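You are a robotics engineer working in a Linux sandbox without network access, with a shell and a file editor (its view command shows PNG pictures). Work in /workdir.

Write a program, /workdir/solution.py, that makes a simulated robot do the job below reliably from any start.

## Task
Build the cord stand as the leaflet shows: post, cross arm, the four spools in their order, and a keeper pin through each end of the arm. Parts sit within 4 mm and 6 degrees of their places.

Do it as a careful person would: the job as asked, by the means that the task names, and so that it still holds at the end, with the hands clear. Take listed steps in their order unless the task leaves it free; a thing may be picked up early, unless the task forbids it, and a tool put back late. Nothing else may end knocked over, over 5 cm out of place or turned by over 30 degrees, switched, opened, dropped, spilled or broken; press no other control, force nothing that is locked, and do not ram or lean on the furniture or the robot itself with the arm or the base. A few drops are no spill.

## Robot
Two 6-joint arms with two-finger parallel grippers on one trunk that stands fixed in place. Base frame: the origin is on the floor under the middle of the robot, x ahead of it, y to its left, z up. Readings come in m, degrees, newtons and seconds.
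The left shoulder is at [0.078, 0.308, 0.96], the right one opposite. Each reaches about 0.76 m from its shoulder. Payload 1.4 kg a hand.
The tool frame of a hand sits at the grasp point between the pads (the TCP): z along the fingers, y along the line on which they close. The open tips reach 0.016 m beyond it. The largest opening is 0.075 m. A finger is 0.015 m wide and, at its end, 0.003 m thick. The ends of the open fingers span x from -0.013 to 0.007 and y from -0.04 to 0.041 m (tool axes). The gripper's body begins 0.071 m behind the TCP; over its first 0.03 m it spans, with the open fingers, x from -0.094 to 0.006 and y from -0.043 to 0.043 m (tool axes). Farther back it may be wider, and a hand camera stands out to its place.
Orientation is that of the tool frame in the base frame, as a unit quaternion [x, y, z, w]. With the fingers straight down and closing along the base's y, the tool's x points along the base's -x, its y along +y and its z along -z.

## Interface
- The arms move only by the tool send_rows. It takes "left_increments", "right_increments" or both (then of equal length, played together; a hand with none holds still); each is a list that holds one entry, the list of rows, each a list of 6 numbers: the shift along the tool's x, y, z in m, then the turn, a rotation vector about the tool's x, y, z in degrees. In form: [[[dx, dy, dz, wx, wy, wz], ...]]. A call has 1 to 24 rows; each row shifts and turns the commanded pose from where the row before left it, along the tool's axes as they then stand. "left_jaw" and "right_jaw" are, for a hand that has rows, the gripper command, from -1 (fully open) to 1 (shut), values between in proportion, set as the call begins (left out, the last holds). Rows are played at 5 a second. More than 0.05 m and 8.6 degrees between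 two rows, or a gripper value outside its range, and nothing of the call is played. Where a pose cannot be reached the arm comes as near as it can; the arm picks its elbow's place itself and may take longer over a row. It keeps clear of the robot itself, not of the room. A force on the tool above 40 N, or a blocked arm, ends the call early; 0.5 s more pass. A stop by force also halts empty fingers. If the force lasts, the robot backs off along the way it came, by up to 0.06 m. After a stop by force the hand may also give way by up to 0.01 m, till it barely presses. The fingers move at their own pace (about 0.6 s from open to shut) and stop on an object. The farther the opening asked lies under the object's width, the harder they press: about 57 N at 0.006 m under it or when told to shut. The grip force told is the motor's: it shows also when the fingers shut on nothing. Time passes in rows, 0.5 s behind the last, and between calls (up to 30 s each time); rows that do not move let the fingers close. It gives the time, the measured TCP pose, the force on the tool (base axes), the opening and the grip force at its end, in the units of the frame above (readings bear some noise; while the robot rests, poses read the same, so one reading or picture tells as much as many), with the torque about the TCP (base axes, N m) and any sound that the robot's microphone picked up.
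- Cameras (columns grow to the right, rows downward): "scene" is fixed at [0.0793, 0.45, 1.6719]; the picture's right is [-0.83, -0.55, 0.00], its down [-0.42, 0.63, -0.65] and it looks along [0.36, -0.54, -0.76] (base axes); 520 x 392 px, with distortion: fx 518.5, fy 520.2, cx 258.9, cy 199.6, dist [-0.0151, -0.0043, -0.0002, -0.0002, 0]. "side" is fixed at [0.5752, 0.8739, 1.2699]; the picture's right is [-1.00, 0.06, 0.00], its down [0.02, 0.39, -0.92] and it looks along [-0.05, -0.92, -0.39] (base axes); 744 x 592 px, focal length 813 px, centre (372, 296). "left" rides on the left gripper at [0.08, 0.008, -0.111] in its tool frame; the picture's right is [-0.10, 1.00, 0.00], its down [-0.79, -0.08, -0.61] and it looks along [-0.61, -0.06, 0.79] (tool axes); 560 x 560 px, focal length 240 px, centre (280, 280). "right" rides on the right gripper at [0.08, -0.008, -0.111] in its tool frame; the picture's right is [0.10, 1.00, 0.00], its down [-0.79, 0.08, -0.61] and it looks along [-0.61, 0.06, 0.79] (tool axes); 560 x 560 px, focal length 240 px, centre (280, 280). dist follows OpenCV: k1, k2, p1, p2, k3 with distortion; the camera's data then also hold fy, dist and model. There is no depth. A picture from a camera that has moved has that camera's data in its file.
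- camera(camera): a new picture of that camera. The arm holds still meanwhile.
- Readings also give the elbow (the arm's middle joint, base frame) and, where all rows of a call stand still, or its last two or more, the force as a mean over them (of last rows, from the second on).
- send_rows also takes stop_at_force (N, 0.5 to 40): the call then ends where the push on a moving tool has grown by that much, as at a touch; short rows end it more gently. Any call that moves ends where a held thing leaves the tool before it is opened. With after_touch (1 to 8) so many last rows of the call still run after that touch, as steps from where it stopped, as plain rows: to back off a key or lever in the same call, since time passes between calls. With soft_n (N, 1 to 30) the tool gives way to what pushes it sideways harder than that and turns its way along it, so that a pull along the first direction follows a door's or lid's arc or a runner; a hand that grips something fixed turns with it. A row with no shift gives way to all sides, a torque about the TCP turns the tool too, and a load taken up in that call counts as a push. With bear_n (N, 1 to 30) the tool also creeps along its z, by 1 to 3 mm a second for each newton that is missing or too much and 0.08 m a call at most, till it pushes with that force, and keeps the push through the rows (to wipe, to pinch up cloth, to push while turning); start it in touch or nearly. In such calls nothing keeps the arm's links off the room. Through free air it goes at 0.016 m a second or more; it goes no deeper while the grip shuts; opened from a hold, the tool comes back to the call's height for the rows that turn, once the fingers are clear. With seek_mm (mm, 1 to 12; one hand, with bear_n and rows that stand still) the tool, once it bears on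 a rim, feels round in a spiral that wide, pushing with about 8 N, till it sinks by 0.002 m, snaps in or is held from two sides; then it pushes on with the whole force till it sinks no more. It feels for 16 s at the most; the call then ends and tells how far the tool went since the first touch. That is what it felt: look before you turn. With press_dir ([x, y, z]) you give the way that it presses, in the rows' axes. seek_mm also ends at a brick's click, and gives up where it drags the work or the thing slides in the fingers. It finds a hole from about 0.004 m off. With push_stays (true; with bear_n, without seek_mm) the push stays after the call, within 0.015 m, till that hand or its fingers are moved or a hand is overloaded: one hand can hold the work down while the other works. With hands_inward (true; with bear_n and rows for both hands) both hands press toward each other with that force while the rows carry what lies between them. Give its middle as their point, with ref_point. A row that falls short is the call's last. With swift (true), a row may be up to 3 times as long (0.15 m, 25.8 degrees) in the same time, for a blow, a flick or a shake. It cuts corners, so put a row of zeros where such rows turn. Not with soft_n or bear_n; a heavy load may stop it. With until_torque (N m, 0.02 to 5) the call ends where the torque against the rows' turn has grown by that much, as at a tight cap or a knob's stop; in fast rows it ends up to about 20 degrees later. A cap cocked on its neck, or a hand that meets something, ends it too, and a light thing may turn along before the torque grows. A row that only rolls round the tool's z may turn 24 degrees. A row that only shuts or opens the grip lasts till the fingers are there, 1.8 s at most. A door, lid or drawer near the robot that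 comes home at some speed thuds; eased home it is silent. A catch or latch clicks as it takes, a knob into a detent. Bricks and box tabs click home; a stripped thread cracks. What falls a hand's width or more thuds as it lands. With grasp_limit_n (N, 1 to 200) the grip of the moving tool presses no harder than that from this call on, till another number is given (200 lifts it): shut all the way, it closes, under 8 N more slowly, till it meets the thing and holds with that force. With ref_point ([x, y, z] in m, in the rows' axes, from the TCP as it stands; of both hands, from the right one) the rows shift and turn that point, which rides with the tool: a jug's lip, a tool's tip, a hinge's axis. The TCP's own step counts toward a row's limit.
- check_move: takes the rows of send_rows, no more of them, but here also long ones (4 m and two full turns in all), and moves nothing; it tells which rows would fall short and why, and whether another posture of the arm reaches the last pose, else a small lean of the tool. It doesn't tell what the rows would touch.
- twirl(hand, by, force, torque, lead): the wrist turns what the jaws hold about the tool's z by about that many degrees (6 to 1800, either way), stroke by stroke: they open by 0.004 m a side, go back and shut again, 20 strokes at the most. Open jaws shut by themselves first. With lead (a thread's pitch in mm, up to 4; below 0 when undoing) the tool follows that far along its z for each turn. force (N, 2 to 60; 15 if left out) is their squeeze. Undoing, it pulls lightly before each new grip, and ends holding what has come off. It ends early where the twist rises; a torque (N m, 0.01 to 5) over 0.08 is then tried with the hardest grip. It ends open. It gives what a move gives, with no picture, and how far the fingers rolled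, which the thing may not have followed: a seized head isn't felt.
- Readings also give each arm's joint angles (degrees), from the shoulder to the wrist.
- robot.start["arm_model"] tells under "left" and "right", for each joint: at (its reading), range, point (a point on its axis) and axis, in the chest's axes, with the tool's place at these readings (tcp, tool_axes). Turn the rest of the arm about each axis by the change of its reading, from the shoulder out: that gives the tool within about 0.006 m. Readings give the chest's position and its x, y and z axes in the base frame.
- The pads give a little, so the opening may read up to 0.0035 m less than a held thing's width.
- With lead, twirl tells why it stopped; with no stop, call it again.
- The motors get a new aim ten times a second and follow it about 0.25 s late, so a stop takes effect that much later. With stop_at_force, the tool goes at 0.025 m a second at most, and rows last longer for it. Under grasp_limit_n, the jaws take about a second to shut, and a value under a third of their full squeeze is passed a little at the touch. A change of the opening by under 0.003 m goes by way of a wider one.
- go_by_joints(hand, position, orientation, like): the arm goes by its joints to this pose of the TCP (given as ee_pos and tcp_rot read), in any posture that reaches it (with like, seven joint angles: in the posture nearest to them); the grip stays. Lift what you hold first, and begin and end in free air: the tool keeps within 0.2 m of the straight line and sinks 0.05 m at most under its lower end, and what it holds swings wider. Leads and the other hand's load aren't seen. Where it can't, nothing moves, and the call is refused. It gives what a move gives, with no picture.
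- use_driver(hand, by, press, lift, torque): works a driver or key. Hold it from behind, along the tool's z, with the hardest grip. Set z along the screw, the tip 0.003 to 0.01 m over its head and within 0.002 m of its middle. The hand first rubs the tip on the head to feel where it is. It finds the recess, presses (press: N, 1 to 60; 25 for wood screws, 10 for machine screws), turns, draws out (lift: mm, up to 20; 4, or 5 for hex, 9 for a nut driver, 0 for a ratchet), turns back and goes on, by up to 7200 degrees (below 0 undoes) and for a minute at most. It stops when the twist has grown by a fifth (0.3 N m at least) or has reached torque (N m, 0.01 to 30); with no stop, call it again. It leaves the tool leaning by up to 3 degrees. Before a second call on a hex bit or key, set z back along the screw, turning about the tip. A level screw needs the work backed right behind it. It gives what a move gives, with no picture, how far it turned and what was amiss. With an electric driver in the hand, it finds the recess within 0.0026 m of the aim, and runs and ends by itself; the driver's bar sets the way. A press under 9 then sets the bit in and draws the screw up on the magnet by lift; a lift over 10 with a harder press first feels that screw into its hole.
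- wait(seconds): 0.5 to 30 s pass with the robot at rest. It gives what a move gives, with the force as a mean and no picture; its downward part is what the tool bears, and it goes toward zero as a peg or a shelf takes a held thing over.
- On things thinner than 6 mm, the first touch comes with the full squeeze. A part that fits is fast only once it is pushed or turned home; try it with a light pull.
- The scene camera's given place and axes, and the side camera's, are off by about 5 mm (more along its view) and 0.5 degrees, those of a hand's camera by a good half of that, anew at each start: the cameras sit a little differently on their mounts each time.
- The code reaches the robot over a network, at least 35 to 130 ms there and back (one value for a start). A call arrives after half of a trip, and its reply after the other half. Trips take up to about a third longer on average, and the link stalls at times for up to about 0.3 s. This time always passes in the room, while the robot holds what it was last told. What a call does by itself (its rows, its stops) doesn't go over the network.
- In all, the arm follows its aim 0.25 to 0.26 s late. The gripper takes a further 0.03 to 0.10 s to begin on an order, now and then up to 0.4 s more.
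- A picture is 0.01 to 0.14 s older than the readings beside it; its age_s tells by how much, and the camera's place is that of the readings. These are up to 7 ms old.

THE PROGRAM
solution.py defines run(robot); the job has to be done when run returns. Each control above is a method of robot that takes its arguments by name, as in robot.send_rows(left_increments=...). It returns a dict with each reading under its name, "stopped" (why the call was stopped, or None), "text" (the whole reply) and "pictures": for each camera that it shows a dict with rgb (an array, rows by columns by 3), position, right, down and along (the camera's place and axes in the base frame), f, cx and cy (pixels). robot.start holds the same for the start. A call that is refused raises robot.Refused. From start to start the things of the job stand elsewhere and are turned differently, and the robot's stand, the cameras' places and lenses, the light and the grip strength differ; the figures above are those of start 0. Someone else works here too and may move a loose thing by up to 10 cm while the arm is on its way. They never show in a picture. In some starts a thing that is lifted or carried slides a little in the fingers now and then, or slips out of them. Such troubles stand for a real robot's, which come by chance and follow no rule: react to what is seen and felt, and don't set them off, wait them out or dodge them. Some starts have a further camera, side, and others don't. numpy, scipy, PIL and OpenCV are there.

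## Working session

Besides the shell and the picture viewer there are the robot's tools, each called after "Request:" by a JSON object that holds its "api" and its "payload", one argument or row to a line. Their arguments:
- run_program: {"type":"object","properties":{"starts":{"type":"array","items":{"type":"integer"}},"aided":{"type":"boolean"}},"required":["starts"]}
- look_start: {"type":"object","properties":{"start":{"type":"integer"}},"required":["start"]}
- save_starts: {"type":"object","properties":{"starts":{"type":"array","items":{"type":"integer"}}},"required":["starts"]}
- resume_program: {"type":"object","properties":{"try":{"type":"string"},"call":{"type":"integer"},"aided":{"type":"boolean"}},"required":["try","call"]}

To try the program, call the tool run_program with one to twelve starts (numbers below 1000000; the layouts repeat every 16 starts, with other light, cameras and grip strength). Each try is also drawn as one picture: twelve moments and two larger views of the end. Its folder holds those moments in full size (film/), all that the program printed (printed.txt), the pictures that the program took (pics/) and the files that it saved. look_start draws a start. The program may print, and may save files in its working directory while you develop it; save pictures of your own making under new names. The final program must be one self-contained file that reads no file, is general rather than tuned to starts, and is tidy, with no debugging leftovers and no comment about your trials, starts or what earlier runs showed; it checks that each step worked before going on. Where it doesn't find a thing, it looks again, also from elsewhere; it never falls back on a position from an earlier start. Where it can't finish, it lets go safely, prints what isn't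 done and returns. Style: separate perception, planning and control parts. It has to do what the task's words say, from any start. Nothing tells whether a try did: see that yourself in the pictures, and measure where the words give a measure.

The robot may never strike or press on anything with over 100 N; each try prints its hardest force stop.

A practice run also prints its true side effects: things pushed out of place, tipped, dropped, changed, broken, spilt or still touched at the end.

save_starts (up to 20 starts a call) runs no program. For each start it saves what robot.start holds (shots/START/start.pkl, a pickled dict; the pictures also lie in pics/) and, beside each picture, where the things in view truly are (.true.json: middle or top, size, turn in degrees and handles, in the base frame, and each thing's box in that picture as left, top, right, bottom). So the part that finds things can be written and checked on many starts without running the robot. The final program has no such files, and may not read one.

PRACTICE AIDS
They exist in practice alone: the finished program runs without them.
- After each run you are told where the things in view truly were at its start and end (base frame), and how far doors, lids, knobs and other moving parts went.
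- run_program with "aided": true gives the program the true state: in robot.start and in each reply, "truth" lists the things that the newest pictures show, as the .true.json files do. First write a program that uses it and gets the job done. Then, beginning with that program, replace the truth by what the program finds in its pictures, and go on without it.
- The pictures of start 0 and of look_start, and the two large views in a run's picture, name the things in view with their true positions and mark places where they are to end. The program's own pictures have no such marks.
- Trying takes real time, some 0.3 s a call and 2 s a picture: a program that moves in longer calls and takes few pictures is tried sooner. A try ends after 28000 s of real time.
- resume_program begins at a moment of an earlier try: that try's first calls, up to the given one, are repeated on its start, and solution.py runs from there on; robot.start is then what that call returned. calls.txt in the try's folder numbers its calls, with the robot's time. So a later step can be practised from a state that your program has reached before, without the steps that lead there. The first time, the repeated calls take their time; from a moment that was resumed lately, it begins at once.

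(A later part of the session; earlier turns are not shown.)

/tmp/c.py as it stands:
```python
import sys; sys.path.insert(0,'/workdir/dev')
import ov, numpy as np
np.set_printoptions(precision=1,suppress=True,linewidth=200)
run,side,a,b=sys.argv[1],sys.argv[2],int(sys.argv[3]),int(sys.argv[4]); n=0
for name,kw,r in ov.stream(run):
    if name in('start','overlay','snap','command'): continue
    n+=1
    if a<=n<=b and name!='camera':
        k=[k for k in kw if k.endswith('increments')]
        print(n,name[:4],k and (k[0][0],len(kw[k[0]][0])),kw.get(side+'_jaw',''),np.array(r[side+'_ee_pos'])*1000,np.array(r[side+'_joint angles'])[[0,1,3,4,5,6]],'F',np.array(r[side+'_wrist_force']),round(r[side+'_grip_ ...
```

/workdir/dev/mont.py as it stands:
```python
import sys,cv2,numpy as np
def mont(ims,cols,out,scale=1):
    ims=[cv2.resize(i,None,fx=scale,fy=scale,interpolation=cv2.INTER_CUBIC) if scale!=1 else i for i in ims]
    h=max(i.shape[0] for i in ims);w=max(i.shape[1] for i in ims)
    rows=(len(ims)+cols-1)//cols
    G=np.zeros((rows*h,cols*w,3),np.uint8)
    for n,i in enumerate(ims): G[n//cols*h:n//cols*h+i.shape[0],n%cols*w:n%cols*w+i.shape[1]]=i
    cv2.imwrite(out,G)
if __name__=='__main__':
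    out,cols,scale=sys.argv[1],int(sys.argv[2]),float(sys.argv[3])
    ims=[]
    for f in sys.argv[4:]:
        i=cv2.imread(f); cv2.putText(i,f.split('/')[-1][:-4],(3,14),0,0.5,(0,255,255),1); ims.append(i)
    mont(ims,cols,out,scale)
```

```bash
cd /workdir && for s in 185 187 189 191; do echo == $s; grep -nE "TROUBLE|TESTDROP|find keeper|fetch keeper|forestall|FOOT|deliver keeper" runs/031_start$s/notes.txt | awk '/keeper|TROUBLE/' | tail -n +3 | cut -c1-130 | head -48; ls runs/031_start$s/*.pkl | xargs -n1 basename | tr '\n' ' '; done
```

```text
== 185
20:[ 33   82s p10] TROUBLE test drop
69:[ 95  204s p31] TROUBLE the cross arm lies otherwise than planned
82:[107  228s p33] TROUBLE test drop
91:[113  240s p36] TROUBLE a part has been moved
220:[299  596s p98] fetch keeper pin left True 0.0 width 12.8 0.0 0.0
223:[312  625s p100] deliver keeper pin ('left', True, np.float64(0.0))
224:[313  629s p100] TESTDROP keeper pin [ -67.4 -199.2  131.3]
226:[314  630s p100] TROUBLE test drop
230:[317  632s p102] find keeper pin  False False
233:[321  645s p103] find keeper pin  False False
235:[324  652s p104] find keeper pin  False False
236:[326  659s p105] find keeper pin  True [ -73.7 -191.4   17.6]
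237:[326  659s p105] fetch keeper pin right True 1.65 width 12.8 0.57 0.0
239:[338  689s p107] deliver keeper pin ('right', True, np.float64(0.0))
240:[339  693s p107] TESTDROP keeper pin [ -38.3 -126.5  203.8]
242:[340  694s p107] TROUBLE test drop
246:[343  696s p109] find keeper pin  True [ -39.1 -170.8    6.2]
247:[343  696s p109] fetch keeper pin right True 0.7 width 12.8 0.0 0.07
250:[347  710s p110] find keeper pin near False False
253:[347  710s p110] find keeper pin near True [ -28.3 -191.9    6.1]
254:[347  710s p110] TROUBLE a part has been moved
255:[347  710s p110] find keeper pin  False False
258:[350  713s p112] find keeper pin  False False
260:[352  718s p113] find keeper pin  False False
262:[354  723s p114] find keeper pin  True [ -71.5 -192.7   20.6]
263:[354  723s p114] fetch keeper pin right False 5.02 width 12.8 0.0 0.0
266:[356  734s p115] find keeper pin near False False
269:[356  734s p115] find keeper pin near True [ -27.3 -189.7    6. ]
272:[358  738s p116] find keeper pin near True [ -67.8 -172.7   18.2]
273:[358  738s p116] TROUBLE the keeper pin lies otherwise than planned
274:[358  738s p116] fetch keeper pin right True 0.64 width 12.8 0.0 0.01
277:[367  760s p118] deliver keeper pin ('right', True, np.float64(0.0))
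284:[373  776s p120] TROUBLE the keeper pin has slid in the fingers
286:[374  778s p120] deliver keeper pin ('right', True, np.float64(1.6))
305:[395  814s p128] find keeper pin  False False
309:[397  814s p130] find keeper pin  False False
312:[400  820s p131] find keeper pin  False False
315:[403  829s p132] find keeper pin  False False
318:[406  836s p133] find keeper pin  False False
321:[410  851s p134] find keeper pin  False False
324:[413  860s p135] find keeper pin  False False
327:[415  865s p136] find keeper pin  False False
329:[417  870s p137] find keeper pin  False False
331:[419  874s p138] find keeper pin  False False
333:[421  878s p139] find keeper pin  False False
335:[423  882s p140] find keeper pin  False False
337:[425  887s p141] find keeper pin  False False
339:[427  892s p142] find keeper pin  False False
job_107_t.pkl job_113_t.pkl job_33_t.pkl job_95_t.pkl log.pkl == 187
19:[ 30   76s p10] TROUBLE test drop
32:[ 36   92s p12] TROUBLE the post has slid in the fingers
82:[102  216s p28] TROUBLE test drop
97:[122  258s p34] TROUBLE the cross arm has slid in the fingers
238:[373  738s p108] fetch keeper pin right True 0.1 width 12.8 0.0 0.1
242:[386  770s p110] deliver keeper pin ('right', True, np.float64(0.0))
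243:[387  774s p110] TESTDROP keeper pin [ -59.6 -189.9  140.9]
245:[388  776s p110] TROUBLE test drop
249:[391  777s p112] find keeper pin  False False
250:[393  783s p113] find keeper pin  True [ -11.5 -170.1    6.3]
251:[393  783s p113] fetch keeper pin right True 0.48 width 12.8 0.0 0.47
253:[404  812s p115] deliver keeper pin ('right', True, np.float64(0.2))
254:[406  821s p115] TESTDROP keeper pin [-104.2 -103.8  178.7]
256:[407  822s p115] TROUBLE test drop
260:[410  824s p117] find keeper pin  False False
261:[412  828s p118] find keeper pin  False False
264:[415  836s p119] find keeper pin  False False
265:[417  842s p120] find keeper pin  False False
266:[421  856s p121] find keeper pin  False False
267:[424  865s p122] find keeper pin  False False
268:[427  874s p123] find keeper pin  False False
269:[429  879s p124] find keeper pin  False False
270:[431  883s p125] find keeper pin  False False
271:[433  887s p126] find keeper pin  False False
272:[435  891s p127] find keeper pin  False False
273:[437  895s p128] find keeper pin  False False
274:[439  900s p129] find keeper pin  False False
275:[441  905s p130] find keeper pin  False False
276:[443  910s p131] find keeper pin  False False
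278:[445  915s p132] find keeper pin  False False
279:[448  926s p133] find keeper pin  False False
280:[450  930s p134] find keeper pin  False False
281:[452  934s p135] find keeper pin  False False
282:[454  938s p136] find keeper pin  False False
283:[456  942s p137] find keeper pin  False False
284:[458  947s p138] find keeper pin  False False
287:[460  952s p139] find keeper pin near True [ -12.  -170.     6.3]
288:[460  952s p139] find keeper pin  False False
291:[462  957s p140] find keeper pin  False False
293:[464  962s p141] find keeper pin  False False
294:[464  962s p141] fetch keeper pin right False 19.18 width 3.7 0.06 1.92
297:[472  987s p143] find keeper pin near True [ -17.6 -158.3   19. ]
298:[472  987s p143] TROUBLE the keeper pin lies otherwise than planned
299:[472  987s p143] find keeper pin  False False
302:[475  990s p145] find keeper pin  True [ -12.5 -170.1    6.3]
303:[475  990s p145] fetch keeper pin right True 2.01 width 12.8 0.0 0.43
306:[479 1010s p146] find keeper pin near False False
307:[479 1010s p146] TROUBLE a part has been moved
job_102_t.pkl job_122_t.pkl job_30_t.pkl job_36_t.pkl log.pkl == 189
17:[ 30   75s p10] TROUBLE test drop
26:[ 37   94s p12] TROUBLE the post has slid in the fingers
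59:[ 99  202s p28] TROUBLE test drop
190:[288  548s p90] fetch keeper pin right True 3.03 width 12.8 2.15 0.21
193:[293  569s p91] find keeper pin near False False
194:[293  569s p91] TROUBLE a part has been moved
195:[293  569s p91] find keeper pin  True [  17.3 -235.4    5.7]
196:[293  569s p91] fetch keeper pin right True 1.21 width 12.8 0.6 0.0
198:[302  590s p93] deliver keeper pin ('right', True, np.float64(0.0))
199:[304  597s p93] TESTDROP keeper pin [ -42.7 -128.9  177.6]
201:[305  599s p93] TROUBLE test drop
206:[308  600s p95] find keeper pin  False False
208:[310  604s p96] find keeper pin  False False
211:[313  611s p97] find keeper pin near True [ -94.5 -246.8    6.4]
212:[313  611s p97] find keeper pin  False False
213:[315  618s p98] find keeper pin  False False
214:[319  633s p99] find keeper pin  False False
215:[322  642s p100] find keeper pin  False False
216:[324  646s p101] find keeper pin  False False
217:[326  651s p102] find keeper pin  False False
218:[328  655s p103] find keeper pin  False False
219:[330  658s p104] find keeper pin  False False
220:[332  663s p105] find keeper pin  False False
221:[334  667s p106] find keeper pin  False False
222:[336  673s p107] find keeper pin  False False
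223:[338  677s p108] find keeper pin  False False
224:[340  682s p109] find keeper pin  False False
226:[342  688s p110] find keeper pin  False False
228:[345  697s p111] find keeper pin  False False
229:[347  701s p112] find keeper pin  False False
232:[349  704s p113] find keeper pin  False False
233:[351  710s p114] find keeper pin  False False
235:[353  714s p115] find keeper pin  False False
236:[356  720s p116] find keeper pin  False False
237:[358  725s p117] find keeper pin  False False
240:[360  730s p118] find keeper pin near True [ -94.7 -246.7    6.3]
241:[360  730s p118] find keeper pin  False False
243:[362  736s p119] find keeper pin  False False
244:[362  736s p119] TROUBLE the keeper pin can't be reached
247:[364  736s p121] find keeper pin  True [ -94.9 -246.9    6.1]
250:[366  736s p123] find keeper pin  False False
251:[368  742s p124] find keeper pin  False False
254:[371  750s p125] find keeper pin near True [ -94.3 -246.2    6.1]
255:[371  750s p125] find keeper pin  False False
256:[373  756s p126] find keeper pin  False False
257:[377  770s p127] find keeper pin  False False
258:[380  779s p128] find keeper pin  False False
259:[382  784s p129] find keeper pin  False False
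job_293_t.pkl job_30_t.pkl job_37_t.pkl job_99_t.pkl log.pkl == 191
20:[ 29   75s p10] TROUBLE test drop
31:[ 37   98s p12] TROUBLE the post has slid in the fingers
57:[ 87  184s p30] forestall keeper pin right 8.45
61:[ 92  195s p32] find keeper pin near True [ -44.1 -144.     5.8]
64:[ 99  212s p32] TESTDROP keeper pin [-27.8 -81.8  54.3]
65:[100  213s p32] TROUBLE test drop
69:[104  217s p34] find keeper pin  False False
72:[106  222s p35] find keeper pin  False False
73:[108  228s p36] find keeper pin  False False
76:[110  235s p37] find keeper pin  False False
78:[114  250s p38] find keeper pin  True [-27.7 -81.4  15.1]
80:[114  250s p38] forestall keeper pin right 4.11
99:[149  333s p44] TROUBLE test drop
185:[283  588s p86] TROUBLE stopped in row 19 (left hand): the held thing left the tool; the commanded pose is now the measured on
236:[367  755s p112] fetch keeper pin right True 1.04 width 12.8 0.43 0.0
240:[381  785s p114] deliver keeper pin ('right', True, np.float64(0.0))
241:[382  789s p114] TESTDROP keeper pin [ -67.4 -174.9  129. ]
243:[383  791s p114] TROUBLE test drop
247:[386  793s p116] find keeper pin  False False
248:[388  797s p117] find keeper pin  True [ -74.9 -199.4    6.6]
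249:[388  797s p117] fetch keeper pin right True 3.03 width 12.8 0.18 0.42
252:[402  826s p119] deliver keeper pin ('right', True, np.float64(2.0))
264:[422  865s p127] TROUBLE the keeper pin can't be reached
267:[424  865s p129] find keeper pin  False False
268:[426  871s p130] find keeper pin  True [ -74.9 -199.8    6.4]
269:[426  871s p130] TROUBLE the keeper pin can't be reached
272:[428  871s p132] find keeper pin  False False
273:[430  877s p133] find keeper pin  True [ -74.8 -199.3    6.5]
274:[430  877s p133] TROUBLE the keeper pin can't be reached
277:[432  877s p135] find keeper pin  False False
278:[434  882s p136] find keeper pin  True [ -75.  -199.3    6.5]
279:[434  882s p136] TROUBLE the keeper pin can't be reached
282:[436  882s p138] find keeper pin  False False
283:[438  888s p139] find keeper pin  True [ -75.  -199.4    6.2]
284:[438  888s p139] TROUBLE the keeper pin can't be reached
287:[440  888s p141] find keeper pin  False False
288:[442  894s p142] find keeper pin  True [ -75.1 -199.4    6.4]
289:[442  894s p142] TROUBLE the keeper pin can't be reached
292:[444  894s p144] find keeper pin  False False
293:[446  899s p145] find keeper pin  True [ -75.3 -199.2    6.1]
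294:[446  899s p145] TROUBLE the keeper pin can't be reached
297:[448  899s p147] find keeper pin  False False
298:[450  905s p148] find keeper pin  True [ -75.1 -199.4    6.4]
299:[450  905s p148] TROUBLE the keeper pin can't be reached
302:[452  905s p150] find keeper pin  False False
303:[454  910s p151] find keeper pin  True [ -74.8 -199.8    6.3]
304:[454  910s p151] TROUBLE the keeper pin can't be reached
307:[456  910s p153] find keeper pin  False False
job_100_t.pkl job_283_t.pkl job_29_t.pkl job_37_t.pkl log.pkl 
```

```bash
cd /workdir && sed -n 1,170p src/f_eyes.py
```

```text
# ----------------------------------------------------------------------------
# Looking: the board, the hands' true places, and the parts
# ----------------------------------------------------------------------------

def lookup(image, pixels, outside):
    """Nearest-pixel values of an image."""
    index = np.round(np.clip(pixels, -2, 9999)).astype(int)
    within = (index >= 0).all(-1) & (index < image.shape[1::-1]).all(-1)
    return np.where(within, image[index[..., 1] * within, index[..., 0] * within], outside)


def wide(image):
    """Only those bright areas of a map that are wider than any part, or that run off its rim."""
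    padded = np.pad(image, 20, constant_values=1)
    return cv2.morphologyEx(padded, cv2.MORPH_OPEN, np.ones((21, 21)))[20:-20, 20:-20]


class Evidence:
    """How much better each pixel of a view suits a part than what is known to be there."""

    def __init__(self, view, things):
        self.view = view
        self.depth, stuff = view.expect(things)
        self.usual = np.zeros(stuff.shape, np.float32)
        for known in np.unique(stuff):
            self.usual[stuff == known] = colour_odds(view.tones[stuff == known], known)
        self.plain = cv2.morphologyEx(stuff.astype(np.uint8), cv2.MORPH_GRADIENT, np.ones((3, 3))) == 0
        self.floor = (stuff != TABLE) | (self.usual > np.maximum(colour_odds(view.tones, STEEL), 0))
        self._gains = {}

    def gain(self, stuff):
        if stuff not in self._gains:
            odds = colour_odds(self.view.tones, stuff) - self.usual
            self._gains[stuff] = (np.tanh(odds / 3) * self.plain).astype(np.float32)
        return self._gains[stuff]

    def visible(self, points):
        """Pixels of world points, their distances, and which of them nothing known hides."""
        pixels, depth = self.view.project(points)
        distance = norm(points - self.view.eye.world()[:3, 3])
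        return pixels, distance, (depth > 0.03) & (lookup(self.depth, pixels, 0) > distance - 4 * MM)

    def vote(self, shape, T):
        """For each pose of a shape: the gain over its visible skin, and that skin's size in pixels."""
        points = apply(T, shape.skin)
        pixels, distance, seen = self.visible(points)
        normals = shape.skin_normals @ np.swapaxes(T[..., :3, :3], -1, -2)
        facing = ((self.view.eye.world()[:3, 3] - points) * normals).sum(-1) / distance
        area = seen * np.maximum(facing, 0) * shape.skin_area * (self.view.f / distance) ** 2
        gains = np.zeros(area.shape)
        for stuff in np.unique(shape.skin_stuff):
            some = shape.skin_stuff == stuff
            gains[..., some] = lookup(self.gain(stuff), pixels[..., some, :], 0)
        return (gains * area).sum(-1), area.sum(-1)


class Finder:
    """Searches a set of views for parts whose place is not known."""

    def __init__(self, world, views, *doubted):
        self.world, self.views = world, views
        self.evidence = [Evidence(view, world.things(*doubted)) for view in views]
        self.off_table = wide(1 - self._from_above(0, lambda e: e.floor)[0]) > 0.55

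    def leaflet(self):
        """A solid that covers the leaflet: the wide thing behind the board, leaning away."""
        cells = self.world.cells[::2, ::2]
        behind = self.off_table & (cells[..., 0] > BOARD_HALF[0] * MM) & (np.abs(cells[..., 1]) < 0.42)
        _, labels, stats, _ = cv2.connectedComponentsWithStats(behind.astype(np.uint8))
        if len(stats) < 2 or stats[1:, cv2.CC_STAT_AREA].max() < 100:
            return None
        patch = cells[labels == 1 + stats[1:, cv2.CC_STAT_AREA].argmax()]
        base = at_height(cv2.convexHull(patch.astype(np.float32))[:, 0], -BOARD_THICK * MM)
        shape = Shape(10)
        shape.solids.append(Solid(np.vstack([base, base + (0.2, 0, 0), base + (0.12, 0, 0.24)]), ANY))
        return Node(np.eye(4), self.world.board, shape.done())

    def _from_above(self, height, image_of):
        """An image of every view, laid on the map at a height and averaged; and the number of views."""
        world = self.world
        level = np.minimum(world.heights, 0)[::2, ::2, None] + height
        points = apply(world.board.T, np.dstack([world.cells[::2, ::2], level]))
        total, count = np.zeros(level.shape[:2], np.float32), np.zeros(level.shape[:2], np.float32)
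        for evidence in self.evidence:
            pixels, distance, seen = evidence.visible(points)
            weight = seen * np.minimum(evidence.view.f / distance / 600, 1)
            total += weight * lookup(image_of(evidence), pixels, 0)
            count += weight
        return total / (count + 0.2), points

    def _candidates(self, rest, near):
        """Places and headings (x, y, yaw) at which the map shows the patch of a part lying so."""
        cell = 2 * self.world.CELL
        gain, points = self._from_above(rest.height, lambda e: np.max([e.gain(s) for s in rest.stuffs], 0))
        gain = np.where(self.off_table, -0.5, gain - 2 * wide(np.maximum(cv2.dilate(gain, np.ones((3, 3))), 0)))
        reach = int(rest.length / cell / 2) + 2
        offsets = np.dstack(np.mgrid[-reach:reach + 1, -reach:reach + 1]) * cell
        yaws = np.arange(0, 180, 3 if rest.length > 2 * rest.width else 180) * DEG
        responses = []
        for yaw in yaws:
            along = np.abs(offsets @ spin(2, yaw)[:2, :2])
            kernel = np.clip((np.array([rest.length, rest.width]) / 2 - along) / cell + 0.5, 0, 1).prod(2)
            responses.append(cv2.filter2D(gain.astype(np.float32), -1, kernel / kernel.sum()))
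        best, heading = np.max(responses, 0), yaws[np.argmax(responses, 0)]
        if near is not None:
            best[norm(points[..., :2] - near[0][:2]) > near[1]] = -1
        found = []
        while len(found) < 3 and best.max() > 0.08:
            at = np.unravel_index(best.argmax(), best.shape)
            found.append((*points[at][:2], heading[at] + np.arctan2(*self.world.board.T[1::-1, 0])))
            best[norm(points[..., :2] - points[at][:2]) < max(0.02, rest.length / 3)] = -1
        return found

    def merit(self, shape, T):
        """The mean gain over the shape's skin; a pose that shows little of it counts for less."""
        votes = [evidence.vote(shape, T) for evidence in self.evidence]
        return sum(gain / np.sqrt(area + 20) for gain, area in votes)

    def colours(self, thing):
        """From 1 where all pixels have a thing's colours to -1 where all show what lies behind it."""
        gain, area = np.sum([evidence.vote(thing.shape, thing.world()) for evidence in self.evidence], 0)
        return gain / (area + 1e-6)

    def _settle(self, part, rest, x, y, yaw):
        """The resting pose near a candidate that best explains the colours."""
        def poses(v):
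            R = spin(2, v[:, 2]) @ spin(1, v[:, 3]) @ spin(0, v[:, 4])
            return self.world.set_down(pose(R, at_height(v[:, :2], 0)) @ rest.T, part.shape)

        def score(v):
            return self.merit(part.shape, poses(v)) - 0.15 * ((v[:, 3:] / rest.sway) ** 2).sum(1)

        long = rest.length > 2 * rest.width
        yaws = yaw + np.arange(0, 360, 180 if long else 15) * DEG
        first = np.array([(x, y, a, 0, 0) for a in yaws])
        sigmas = np.r_[5 * MM, 5 * MM, (2 if long else 20) * DEG, rest.sway]
        best, merit = climb(score, first[score(first).argmax()], np.diag(sigmas ** 2), 5, 80)
        return merit, poses(best[None])[0]

    def _best_pose(self, part, near):
        """The pose of a part that suits the views best, with its covariance; or None."""
        world = self.world
        guesses = [self._settle(part, rest, *at) for rest in part.kind.rests for at in self._candidates(rest, near)]
        guesses = [T for _, T in sorted(guesses, key=lambda guess: -guess[0])[:4]]
        guesses += world.sockets(part) if near is None else [part.T]
        others, results = world.things(part), []
        for T in guesses:
            trial = Node(T, None, part.shape, loose_doubt(part.kind, T, 2.5, 5))
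            sets, (cov,) = fit(self.views, [trial], others + [trial], [trial], 4)
            share, length = support(sets, trial)
            colours = self.colours(trial)
            room = min(thing.shape.distance(apply(inv(thing.world()) @ trial.T, part.shape.probes)).min()
                       for thing in others if thing is not world.board)
            if share > 0.58 and length > 40 and colours > 0.1 and room > -4 * MM:
                results.append((share + 0.5 * colours, trial.T, cov))
        return max(results, key=lambda result: result[0])[1:] if results else None

    def find(self, part, near=None):
        """Look for one part, anywhere or within near = (point, radius). True if it was found."""
        best = self._best_pose(part, near)
        if best is not None:
            (part.T, part.cov), part.parent, part.state, part.seat = best, None, "loose", None
            self.evidence = [Evidence(view, self.world.things()) for view in self.views]
        return best is not None

    def slid(self, thing, axis, way, angle):
        """Where a thing shows that may have slid and turned in the plane across an axis of its parent."""
        def poses(v):
```

```bash
cd /workdir && sed -n 243,306p runs/031_start185/notes.txt | cut -c1-150; python dev/ov.py 031_start185 105 110 115 116
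```

```text
[341  696s p107]    jaws right 0.0
[342  696s p108] look scene True 0.87 398 [0. 0. 0. 0. 0. 0.]
[343  696s p109] look side True 0.94 855 [0. 0. 0. 0. 0. 0.]
[343  696s p109] find keeper pin  True [ -39.1 -170.8    6.2]
[343  696s p109] fetch keeper pin right True 0.7 width 12.8 0.0 0.07
[347  710s p110]       measure keeper pin loose 0.26 174 [0. 0. 0. 0. 0. 0.]
[347  710s p110]       colours keeper pin 0.15 False
[347  710s p110] find keeper pin near False False
[347  710s p110]       measure keeper pin loose 0.26 149 [0. 0. 0. 0. 0. 0.]
[347  710s p110]       colours keeper pin 0.05 False
[347  710s p110] find keeper pin near True [ -28.3 -191.9    6.1]
[347  710s p110] TROUBLE a part has been moved
[347  710s p110] find keeper pin  False False
[349  713s p111] look scene True 0.86 400 [0. 0. 0. 0. 0. 0.]
[350  713s p112] look side True 0.94 860 [0. 0. 0. 0. 0. 0.]
[350  713s p112] find keeper pin  False False
[352  718s p113]       measure keeper pin loose 0.84 78 [-0.2 -1.3  0.9 -3.1  1.5  0. ]
[352  718s p113] find keeper pin  False False
[354  723s p114]       measure keeper pin loose 0.83 103 [-0.2 -1.2  0.2 -2.9  1.7  0. ]
[354  723s p114] find keeper pin  True [ -71.5 -192.7   20.6]
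[354  723s p114] fetch keeper pin right False 5.02 width 12.8 0.0 0.0
[356  734s p115]       measure keeper pin loose 0.5 156 [0. 0. 0. 0. 0. 0.]
[356  734s p115]       colours keeper pin 0.44 False
[356  734s p115] find keeper pin near False False
[356  734s p115]       measure keeper pin loose 0.71 159 [-0.5 -0.4  0.2 -0.2  0.8 -0. ]
[356  734s p115]       colours keeper pin 0.56 False
[356  734s p115] find keeper pin near True [ -27.3 -189.7    6. ]
[358  738s p116]       measure keeper pin loose 0.47 146 [0. 0. 0. 0. 0. 0.]
[358  738s p116]       colours keeper pin 0.44 False
[358  738s p116] find keeper pin near True [ -67.8 -172.7   18.2]
[358  738s p116] TROUBLE the keeper pin lies otherwise than planned
[358  738s p116] fetch keeper pin right True 0.64 width 12.8 0.0 0.01
[362  750s p118] look right True 0.89 1244 [ 0.4  0.3 -0.5 -0.   0.   0.2]
[366  758s p118]    jaws right 11.5
[367  760s p118] deliver keeper pin ('right', True, np.float64(0.0))
[369  769s p118]    watch cost 1.95
[371  776s p118] watcher True True
[373  776s p120]       measure keeper pin loose 0.82 118 [-0.8  0.7 -2.   0.2  0.3  0. ]
[373  776s p120]       measure cross arm built 0.71 290 [-0.4  0.1  1.1 -0.4 -0.2  0.2]
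[373  776s p120]       measure keeper pin held 0.6 197 [  0.   -0.3  -1.   -0.5 -12.    0. ]
[373  776s p120]    miss [-2.3 -1.1 45.4] [  0.4 -11.9   0.6] True 0.6 base [ 0.1  0.3  1.5 -0.6 -0.3  0.1]
[373  776s p120] TROUBLE the keeper pin has slid in the fingers
[374  778s p120]    jaws right 11.5
[374  778s p120] deliver keeper pin ('right', True, np.float64(1.6))
[377  787s p120]    watch cost 1.89
[379  794s p120] ANCHOR [ 0.   0.1 -1.6  0.1 -0.1 -0. ]
[379  794s p120] watcher True True
[381  794s p122]       measure keeper pin loose 0.84 116 [-0.8  0.7 -2.  -0.1  0.4 -0. ]
[381  794s p122]       measure keeper pin held 0.6 347 [ 0.3  1.3 -1.   4.4 -5.4  0. ]
[381  794s p122]    miss [-2.3 -1.9 44.8] [-2.1 -5.3 -4.2] True 0.6 base [ 0.3  0.4  0.8 -0.3  0.   0.1]
[384  797s p124]       measure keeper pin loose 0.79 116 [-0.9  0.9 -2.2  0.5  0.3  0. ]
[384  797s p124]       measure keeper pin held 0.68 345 [-0.   0.1 -0.   0.3 -0.4 -0. ]
[384  797s p124]    miss [ 0.9 -0.1 27.1] [-0.3 -0.5 -0.4] True 0.68 base [ 0.2  0.4  0.8 -0.4 -0.1  0.2]
[385  800s p124] entered [ 0.3 12.9] [-1.3  0.  -0.6]
[387  800s p126]       measure keeper pin loose 0.85 116 [-0.8  0.8 -1.9  0.3  0.3  0. ]
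[387  800s p126]    miss [-0.1 -0.5 12.8] [-0.  -0.5 -0.3] True 0.79 base [ 0.3  0.5  0.7 -0.4 -0.   0.1]
[388  803s p126] slid [ 0.7 11.6] [-1.2  0.5 -0.4]
[389  804s p126] text None heard: thud
[390  806s p126] text None right hand out of reach, approached as far as the arm can: row 6 (row 6: joint 4 at its end (1 is at the shoulder); short b
[392  806s p128]       measure keeper pin loose 0.89 117 [-0.8  0.7 -2.  -0.1  0.4 -0. ]
[392  806s p128]    in seat 0.22 4 [-0.2 -0.2  6.   0.1 -0.2  0. ]
[395  814s p128]    in seat 0.23 4 [ 0.  -0.   6.3  0.   0.  -0. ]
[395  814s p128] find keeper pin  False False
[396  814s p129] look scene True 0.87 405 [0. 0. 0. 0. 0. 0.]
```

View /workdir/v/ov.png

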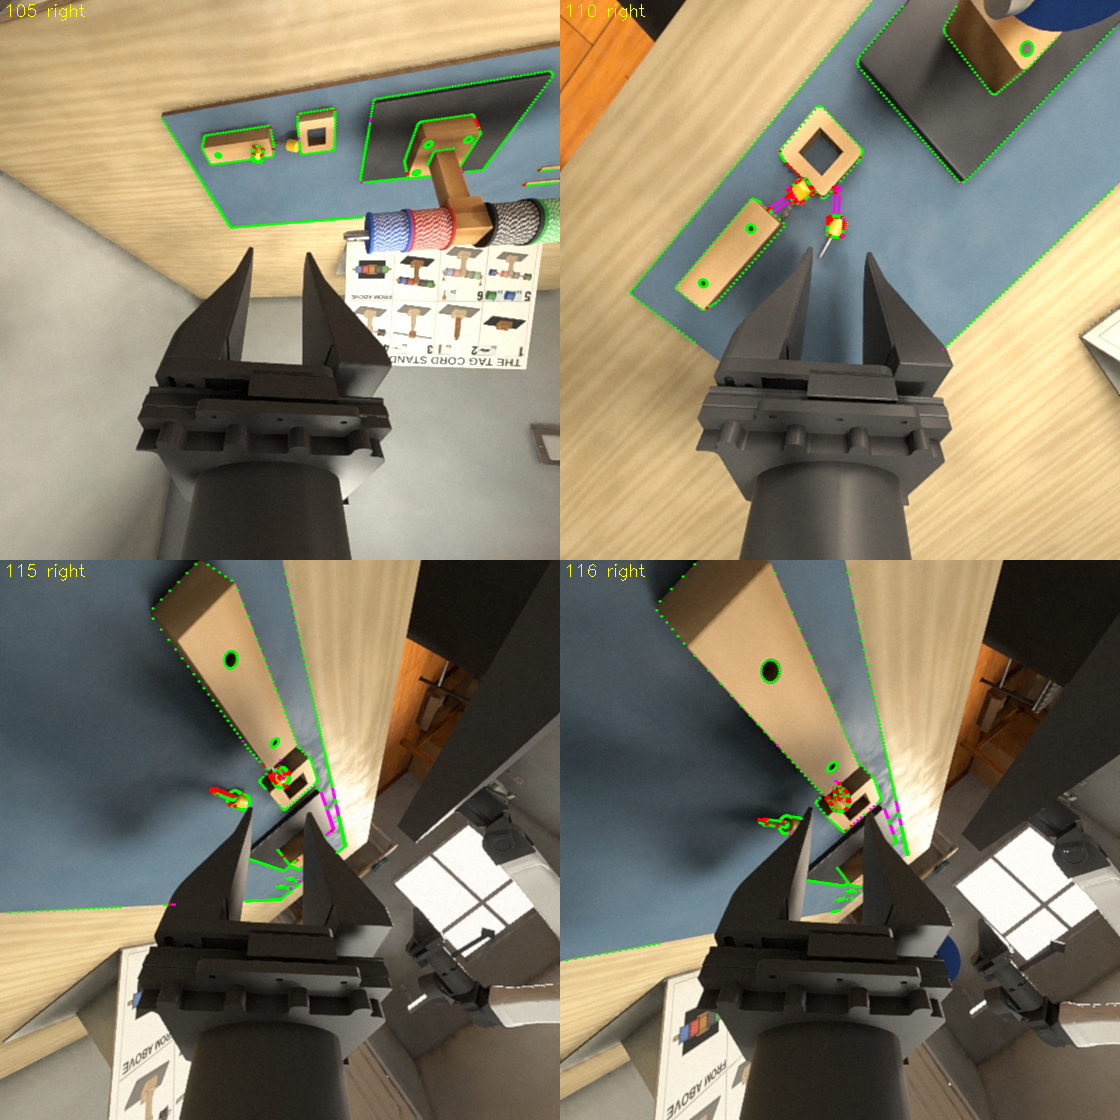

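```bash
cd /workdir && python dev/ov.py 031_start185 123 124 125 126; cp v/ov.png v/ov1.png; python dev/ov.py 031_start185 123 124 125 126 -p; cat dev/crop.py | head -30; cat dev/ov.py; python /tmp/c.py 031_start185 right 377 392
```

```text
import sys,cv2,numpy as np
from mont import mont
def crops(out,cols,size,items):
    ims=[]
    for f,x,y,r,*rest in items:
        i=cv2.imread(f); i=cv2.copyMakeBorder(i,200,200,200,200,0)
        c=i[200+y-r:200+y+r,200+x-r:200+x+r]
        if rest: c=c[::-1,::-1]
        ims.append(cv2.resize(c,(size,size),interpolation=cv2.INTER_CUBIC))
    mont(ims,cols,out)
"""ov.py RUN n[,x,y,r] ... -> v/ov.png : pictures with the last fitted edges"""
import sys,pickle,cv2,numpy as np,glob
sys.path.insert(0,'/workdir/dev')
from mont import mont
def stream(run):
    f=open(glob.glob(f'/workdir/runs/{run}*')[0]+'/log.pkl','rb')
    while True:
        try: yield pickle.load(f)
        except Exception: return
def load(run):
    pics,ov,n={}, {},0
    for a,b,c in stream(run):
        if a=='camera': n+=1; pics[n]=c['pictures'][b['camera']]; pics[n]['name']=b['camera']
        elif a=='overlay': ov[b]=c
    return pics,ov
def draw(p,sets,scale,plain=False):
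    im=cv2.resize(cv2.imdecode(p['rgb'],1)[...,::-1].copy(),None,fx=scale,fy=scale,interpolation=cv2.INTER_CUBIC)
    for P,F,Tr,R in ([] if plain else sets):
        for a,b,t,x in zip(P,F,Tr,R):
            a=np.int32(((np.clip(a,-999,2000)+.5)*scale-.5)*16); b=np.int32(((b+.5)*scale-.5)*16)
            col=(0,255,0) if t>.2 and abs(x)<1 else (0,0,255) if t>.2 else (255,0,255)
            if t>.2 and abs(x)>=1: cv2.line(im,a,b,col,1,cv2.LINE_AA,4)
            cv2.circle(im,a,12,col,-1,cv2.LINE_AA,4)
    return im
if __name__=='__main__':
    pics,ov=load(sys.argv[1]); ims=[]; args=[a for a in sys.argv[2:] if a[0]!='-']; size=560 if len(args)>2 else 760
    if len(args)>6: size=400
    for a in args:
        n,x,y,r=(list(map(int,a.split(',')))+[280,280,280])[:4]; s=size/(2*r)
        im=draw(pics[n],ov.get(n,[]),s,'-p' in sys.argv); im=cv2.copyMakeBorder(im,900,900,900,900,0)
        im=im[900+int((y-r)*s):,900+int((x-r)*s):][:size,:size].copy(); cv2.putText(im,f"{n} {pics[n]['name']}",(4,16),0,.55,(0,255,255),1); ims.append(im)
    mont(ims,min(len(ims),2 if len(ims) in (2,4) else 3 if len(ims)<=6 else 4),'/workdir/v/ov.png')
377 send ('r', 9)  [398.9 -53.1 957.2] [12.5 41.5 84.8 70.8 27.1 75.8] F [ 0.   0.1 -0.6] 12
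378 send ('l', 24)  [399.2 -53.1 957.4] [12.5 41.5 84.8 70.7 27.1 75.8] F [-0.2 -1.1  0.2] 12
379 send ('l', 3)  [399.2 -53.1 957.4] [12.5 41.5 84.8 70.7 27.1 75.8] F [ 0.8  1.  -0.8] 12
382 send ('r', 9)  [403.3 -52.3 939.2] [12.2 48.2 82.  75.1 22.8 72.3] F [-1.1  0.5  0. ] 12
385 send ('r', 8)  [403.7 -53.  924.9] [12.1 50.4 82.1 74.  22.5 71.4] F [-1.3  0.  -0.6] 12
388 send ('r', 5)  [403.1 -52.7 923.7] [12.1 50.8 82.1 74.5 22.2 71.3] F [-1.2  0.5 -0.4] 12
389 send ('r', 4) 0.1333333333333333 [402.8 -52.5 924. ] [12.2 50.7 82.1 74.6 22.2 71.3] F [-0.4  0.   0. ] 32
390 send ('r', 11)  [415.4 -83.3 942.7] [ 7.6 52.2 75.8 87.1 24.2 62.5] F [-3.1  1.   0.5] 32
```

View /workdir/v/ov1.png

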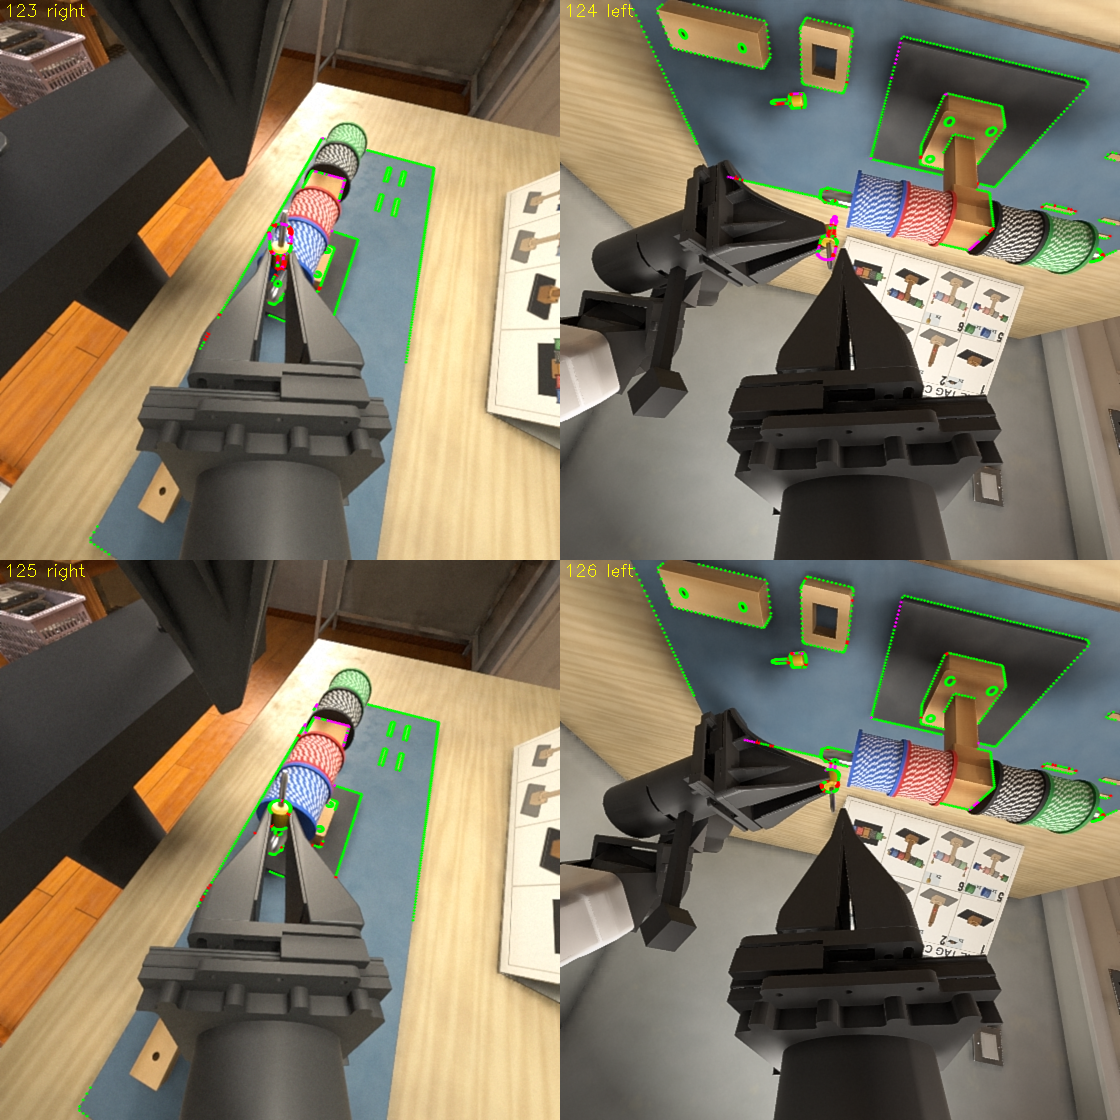

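```bash
cd /workdir && python dev/ov.py 031_start187 118 119 121 132 -p; cp v/ov.png v/ov1.png; sed -n 299,345p runs/031_start187/notes.txt | cut -c1-140 | grep -v "False False"
```

```text
[474  990s p144] look scene True 0.99 1296 [0. 0. 0. 0. 0. 0.]
[475  990s p145] look side True 0.97 945 [0. 0. 0. 0. 0. 0.]
[475  990s p145] find keeper pin  True [ -12.5 -170.1    6.3]
[475  990s p145] fetch keeper pin right True 2.01 width 12.8 0.0 0.43
[479 1010s p146]       measure keeper pin loose 0.08 120 [0. 0. 0. 0. 0. 0.]
[479 1010s p146]       colours keeper pin -0.8 False
[479 1010s p146] TROUBLE a part has been moved
[481 1013s p147] look scene True 0.98 1297 [0. 0. 0. 0. 0. 0.]
[482 1013s p148] look side True 0.97 945 [0. 0. 0. 0. 0. 0.]
[493 1045s p152] look left True 0.88 1653 [-1.1  1.  -1.3 -0.2 -0.2  0.2]
[496 1056s p153]       measure keeper pin loose 0.68 100 [-0.2 -0.1 -0.4 -0.2  0.1  0. ]
[496 1056s p153]       colours keeper pin 0.65 True
[499 1064s p154] look left True 0.89 1355 [-0.3 -0.1 -0.3  0.  -0.  -0. ]
[517 1104s p163] look left True 0.95 204 [-0.9  0.3 -0.4 -0.1 -0.2 -0.1]
[532 1141s p170]       measure keeper pin loose 0.67 151 [-0.  -0.1  0.1 -0.4  0.2  0. ]
[532 1141s p170]       colours keeper pin 0.85 False
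[532 1141s p170] find keeper pin near True [ -12.1 -170.2    6.8]
[534 1146s p171]       measure keeper pin loose 0.66 118 [-0.2 -0.2  0.  -0.1  0.6  0. ]
[534 1146s p171]       colours keeper pin 0.76 True
[536 1151s p172] look right True 0.89 102 [ 0.3  0.5  0.2 -0.1  0.1 -0.1]
```

View /workdir/v/ov1.png

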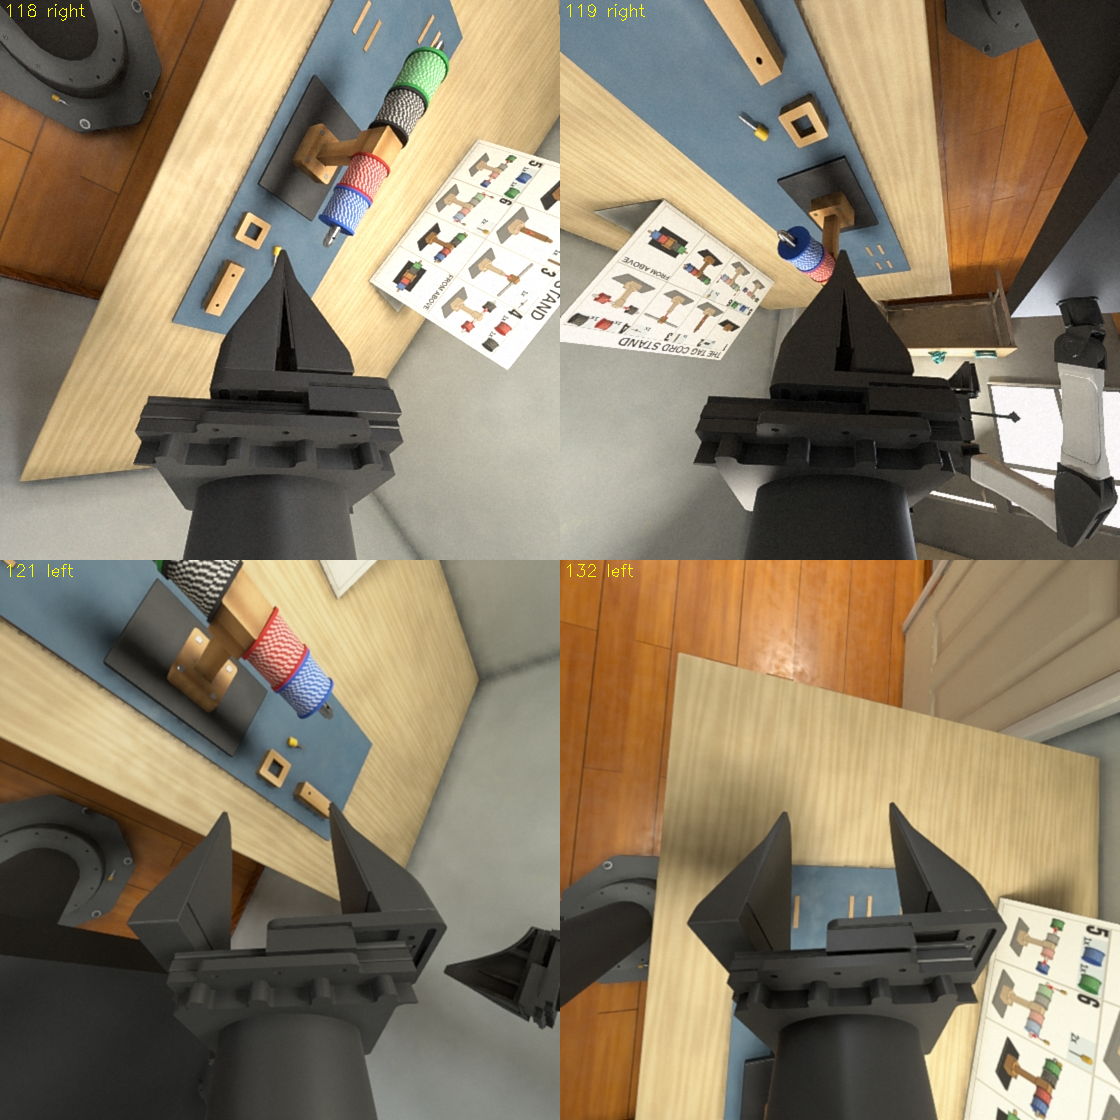

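```bash
cd /workdir && sed -n 306,600p runs/031_start185/notes.txt | cut -c1-140 | grep -v "pin  False False" | grep -v "look " | awk 'BEGIN{n=0} {print}' | sed -n 14,100p
```

```text
[417  870s p137]    in seat 0.0 4 [0. 0. 0. 0. 0. 0.]
[419  874s p138]    in seat 0.0 4 [ 0. -0. -0.  0.  0.  0.]
[421  878s p139]    in seat 0.0 4 [0. 0. 0. 0. 0. 0.]
[423  882s p140]    in seat 0.06 4 [-0.  0. -0. -0. -0.  0.]
[425  887s p141]    in seat 0.0 4 [0. 0. 0. 0. 0. 0.]
[427  892s p142]    in seat 0.0 4 [0. 0. 0. 0. 0. 0.]
[429  896s p143]    in seat 0.0 4 [0. 0. 0. 0. 0. 0.]
[431  901s p144]    in seat 0.0 4 [0. 0. 0. 0. 0. 0.]
[433  906s p145]    in seat 0.0 4 [0. 0. 0. 0. 0. 0.]
[436  917s p146]       measure keeper pin loose 0.88 98 [-0.5  0.5 -1.4  0.3  0.2  0. ]
[436  917s p146]    in seat 0.46 4 [-0.1 -0.6 14.1  0.5  0.   0. ]
[438  921s p147]       measure keeper pin loose 0.95 99 [-0.5  0.6 -1.3  0.4  0.2  0. ]
[438  921s p147]    in seat 0.57 4 [-0.2 -0.6  8.1  0.4 -0.1  0. ]
[441  932s p148]       measure keeper pin loose 0.26 105 [0. 0. 0. 0. 0. 0.]
[441  932s p148]       colours keeper pin -0.56 False
[441  932s p148] find keeper pin near False False
[441  932s p148] TROUBLE a part has been moved
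[441  932s p148]    in seat 0.23 4 [ 0.1 -0.1 20.  -0.   0.1 -0. ]
[443  932s p150]    in seat 0.05 4 [ 0. -0. 18.  0.  0. -0.]
[445  938s p151]       measure keeper pin loose 0.91 105 [-0.6  0.6 -1.5  0.4  0.2 -0. ]
[445  938s p151]    in seat 0.36 4 [ 0.   0.1 17.7 -0.   0.   0. ]
[447  942s p152]       measure keeper pin loose 0.91 129 [-0.7  1.  -1.9  0.3  0.5 -0. ]
[447  942s p152]    in seat 0.31 4 [ 0.2  0.1  7.7 -0.1  0.2  0. ]
[450  950s p153]       measure keeper pin loose 0.77 86 [-0.9  0.7 -2.1  0.1  0.3 -0. ]
[450  950s p153]    in seat 0.29 4 [ 0.  -0.2  2.1  0.1 -0.1  0. ]
[454  965s p154]       measure keeper pin loose 0.88 75 [-0.7  0.7 -1.7  0.2  0.3 -0. ]
[454  965s p154]    in seat 0.23 4 [ 0.1 -0.1  6.   0.   0.1 -0. ]
[457  973s p155]       measure keeper pin loose 0.84 92 [-0.9  0.9 -2.1  0.3  0.3  0. ]
[457  973s p155]    in seat 0.31 4 [-0.1  0.  -0.1  0.  -0.1 -0. ]
[459  978s p156]       measure keeper pin loose 0.88 83 [-0.9  1.1 -1.8  0.2  0.3  0. ]
[459  978s p156]    in seat 0.0 4 [-0.   0.  -0.3 -0.  -0.   0. ]
[461  983s p157]    in seat 0.0 4 [0. 0. 0. 0. 0. 0.]
[463  987s p158]    in seat 0.0 4 [ 0. -0. -0.  0.  0.  0.]
[465  991s p159]    in seat 0.0 4 [0. 0. 0. 0. 0. 0.]
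[467  996s p160]    in seat 0.06 4 [-0.  0. -0.  0.  0.  0.]
[469 1001s p161]    in seat 0.0 4 [0. 0. 0. 0. 0. 0.]
[471 1006s p162]    in seat 0.0 4 [0. 0. 0. 0. 0. 0.]
[473 1011s p163]    in seat 0.0 4 [0. 0. 0. 0. 0. 0.]
[475 1016s p164]    in seat 0.0 4 [0. 0. 0. 0. 0. 0.]
[477 1021s p165]    in seat 0.0 4 [0. 0. 0. 0. 0. 0.]
[480 1032s p166]    in seat 0.46 4 [-0.3 -0.8 13.3  0.6 -0.3  0. ]
[482 1036s p167]    in seat 0.56 4 [-0.1 -0.5  8.3  0.4 -0.1  0. ]
[485 1048s p168]       measure keeper pin loose 0.21 110 [0. 0. 0. 0. 0. 0.]
[485 1048s p168]       colours keeper pin -0.6 False
[485 1048s p168] find keeper pin near False False
[485 1048s p168] TROUBLE a part has been moved
[485 1048s p168]    in seat 0.27 4 [ 0.1 -0.2 20.   0.   0.1 -0. ]
[487 1048s p170]    in seat 0.04 4 [-0.  0. 18. -0. -0.  0.]
[489 1054s p171]    in seat 0.41 4 [ 0.   0.1 17.8 -0.   0.   0. ]
[491 1058s p172]       measure keeper pin loose 0.9 129 [-0.6  0.8 -1.7  0.2  0.4  0. ]
[491 1058s p172]    in seat 0.31 4 [-0.1  0.1 -0.5 -0.2 -0.1  0. ]
[494 1066s p173]       measure keeper pin loose 0.72 85 [-0.9  0.8 -2.   0.2  0.3 -0. ]
[494 1066s p173]       colours keeper pin 0.58 True
[494 1066s p173]    in seat 0.25 4 [ 0.  -0.2  2.2  0.2  0.  -0. ]
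[498 1081s p174]       measure keeper pin loose 0.89 75 [-0.6  0.5 -1.6  0.1  0.2 -0. ]
[498 1081s p174]    in seat 0.21 4 [-0.1 -0.3  1.8 -0.1 -0.2 -0. ]
[501 1090s p175]       measure keeper pin loose 0.84 92 [-0.8  0.6 -1.9  0.1  0.3  0. ]
[501 1090s p175]    in seat 0.28 4 [-0.1 -0.1  1.9  0.1 -0.1  0. ]
[503 1095s p176]       measure keeper pin loose 0.86 83 [-0.9  1.1 -1.9  0.2  0.3  0. ]
[503 1095s p176]    in seat 0.0 4 [ 0.  -0.  -0.1  0.   0.  -0. ]
[505 1100s p177]    in seat 0.0 4 [0. 0. 0. 0. 0. 0.]
[507 1104s p178]    in seat 0.0 4 [ 0. -0. -0.  0.  0.  0.]
[509 1108s p179]    in seat 0.0 4 [0. 0. 0. 0. 0. 0.]
[511 1113s p180]    in seat 0.06 4 [ 0. -0.  0.  0.  0.  0.]
[513 1117s p181]    in seat 0.0 4 [0. 0. 0. 0. 0. 0.]
[515 1122s p182]    in seat 0.0 4 [0. 0. 0. 0. 0. 0.]
[517 1126s p183]    in seat 0.0 4 [0. 0. 0. 0. 0. 0.]
[519 1131s p184]    in seat 0.0 4 [0. 0. 0. 0. 0. 0.]
[521 1137s p185]    in seat 0.0 4 [0. 0. 0. 0. 0. 0.]
[524 1147s p186]    in seat 0.49 4 [-0.5 -1.  13.   0.8 -0.4  0. ]
[526 1152s p187]    in seat 0.55 4 [-0.2 -0.5  8.2  0.4 -0.1  0. ]
[528 1155s p188]       measure keeper pin loose 0.87 113 [-0.5  0.8 -1.4  0.4  0.2  0. ]
[528 1155s p188]    in seat 0.52 4 [ 1.3  0.6  9.2 -0.8  1.4 -0. ]
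[530 1161s p189]    in seat 0.4 4 [-0.3 -0.9  9.2  0.9 -0.3  0. ]
[532 1165s p190]    in seat 0.0 4 [0. 0. 0. 0. 0. 0.]
[534 1170s p191]       measure keeper pin loose 0.77 200 [-0.9  1.4 -1.9  0.8  0.8 -0. ]
[534 1170s p191]    in seat 0.0 4 [0. 0. 0. 0. 0. 0.]
[536 1175s p192]    in seat 0.0 4 [0. 0. 0. 0. 0. 0.]
[538 1180s p193]    in seat 0.37 4 [-0.2 -0.3  0.7  0.2 -0.2  0. ]
[538 1180s p193] find keeper pin  True [-54.6 -85.7  22.8]
[538 1180s p193] fetch keeper pin right True 1.15 width 12.8 0.92 0.06
[538 1180s p193]    roundabout
[541 1196s p194]       measure keeper pin loose 0.3 175 [0. 0. 0. 0. 0. 0.]
[541 1196s p194]       colours keeper pin -0.7 False
[541 1196s p194] find keeper pin near False False
[541 1196s p194] TROUBLE a part has been moved
[593 1323s p219]       measure keeper pin loose 0.68 107 [-0.1 -0.   0.1  0.1 -0.   0. ]
```

```bash
cd /workdir && python dev/ov.py 031_start185 128 131 132 133 146 147 193 194 -p; grep -h "in seat" runs/02[1-9]*/notes.txt | awk '{for(i=1;i<=NF;i++) if($i=="seat") print int($(i+1)*20)/20}' | sort -n | uniq -c
```

```text
      2 0
      1 0.05
      1 0.2
      1 0.25
      1 0.35
      3 0.4
      2 0.5
      1 0.55
      8 0.6
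      9 0.65
     27 0.7
     63 0.75
    106 0.8
    234 0.85
    201 0.9
     62 0.95
```

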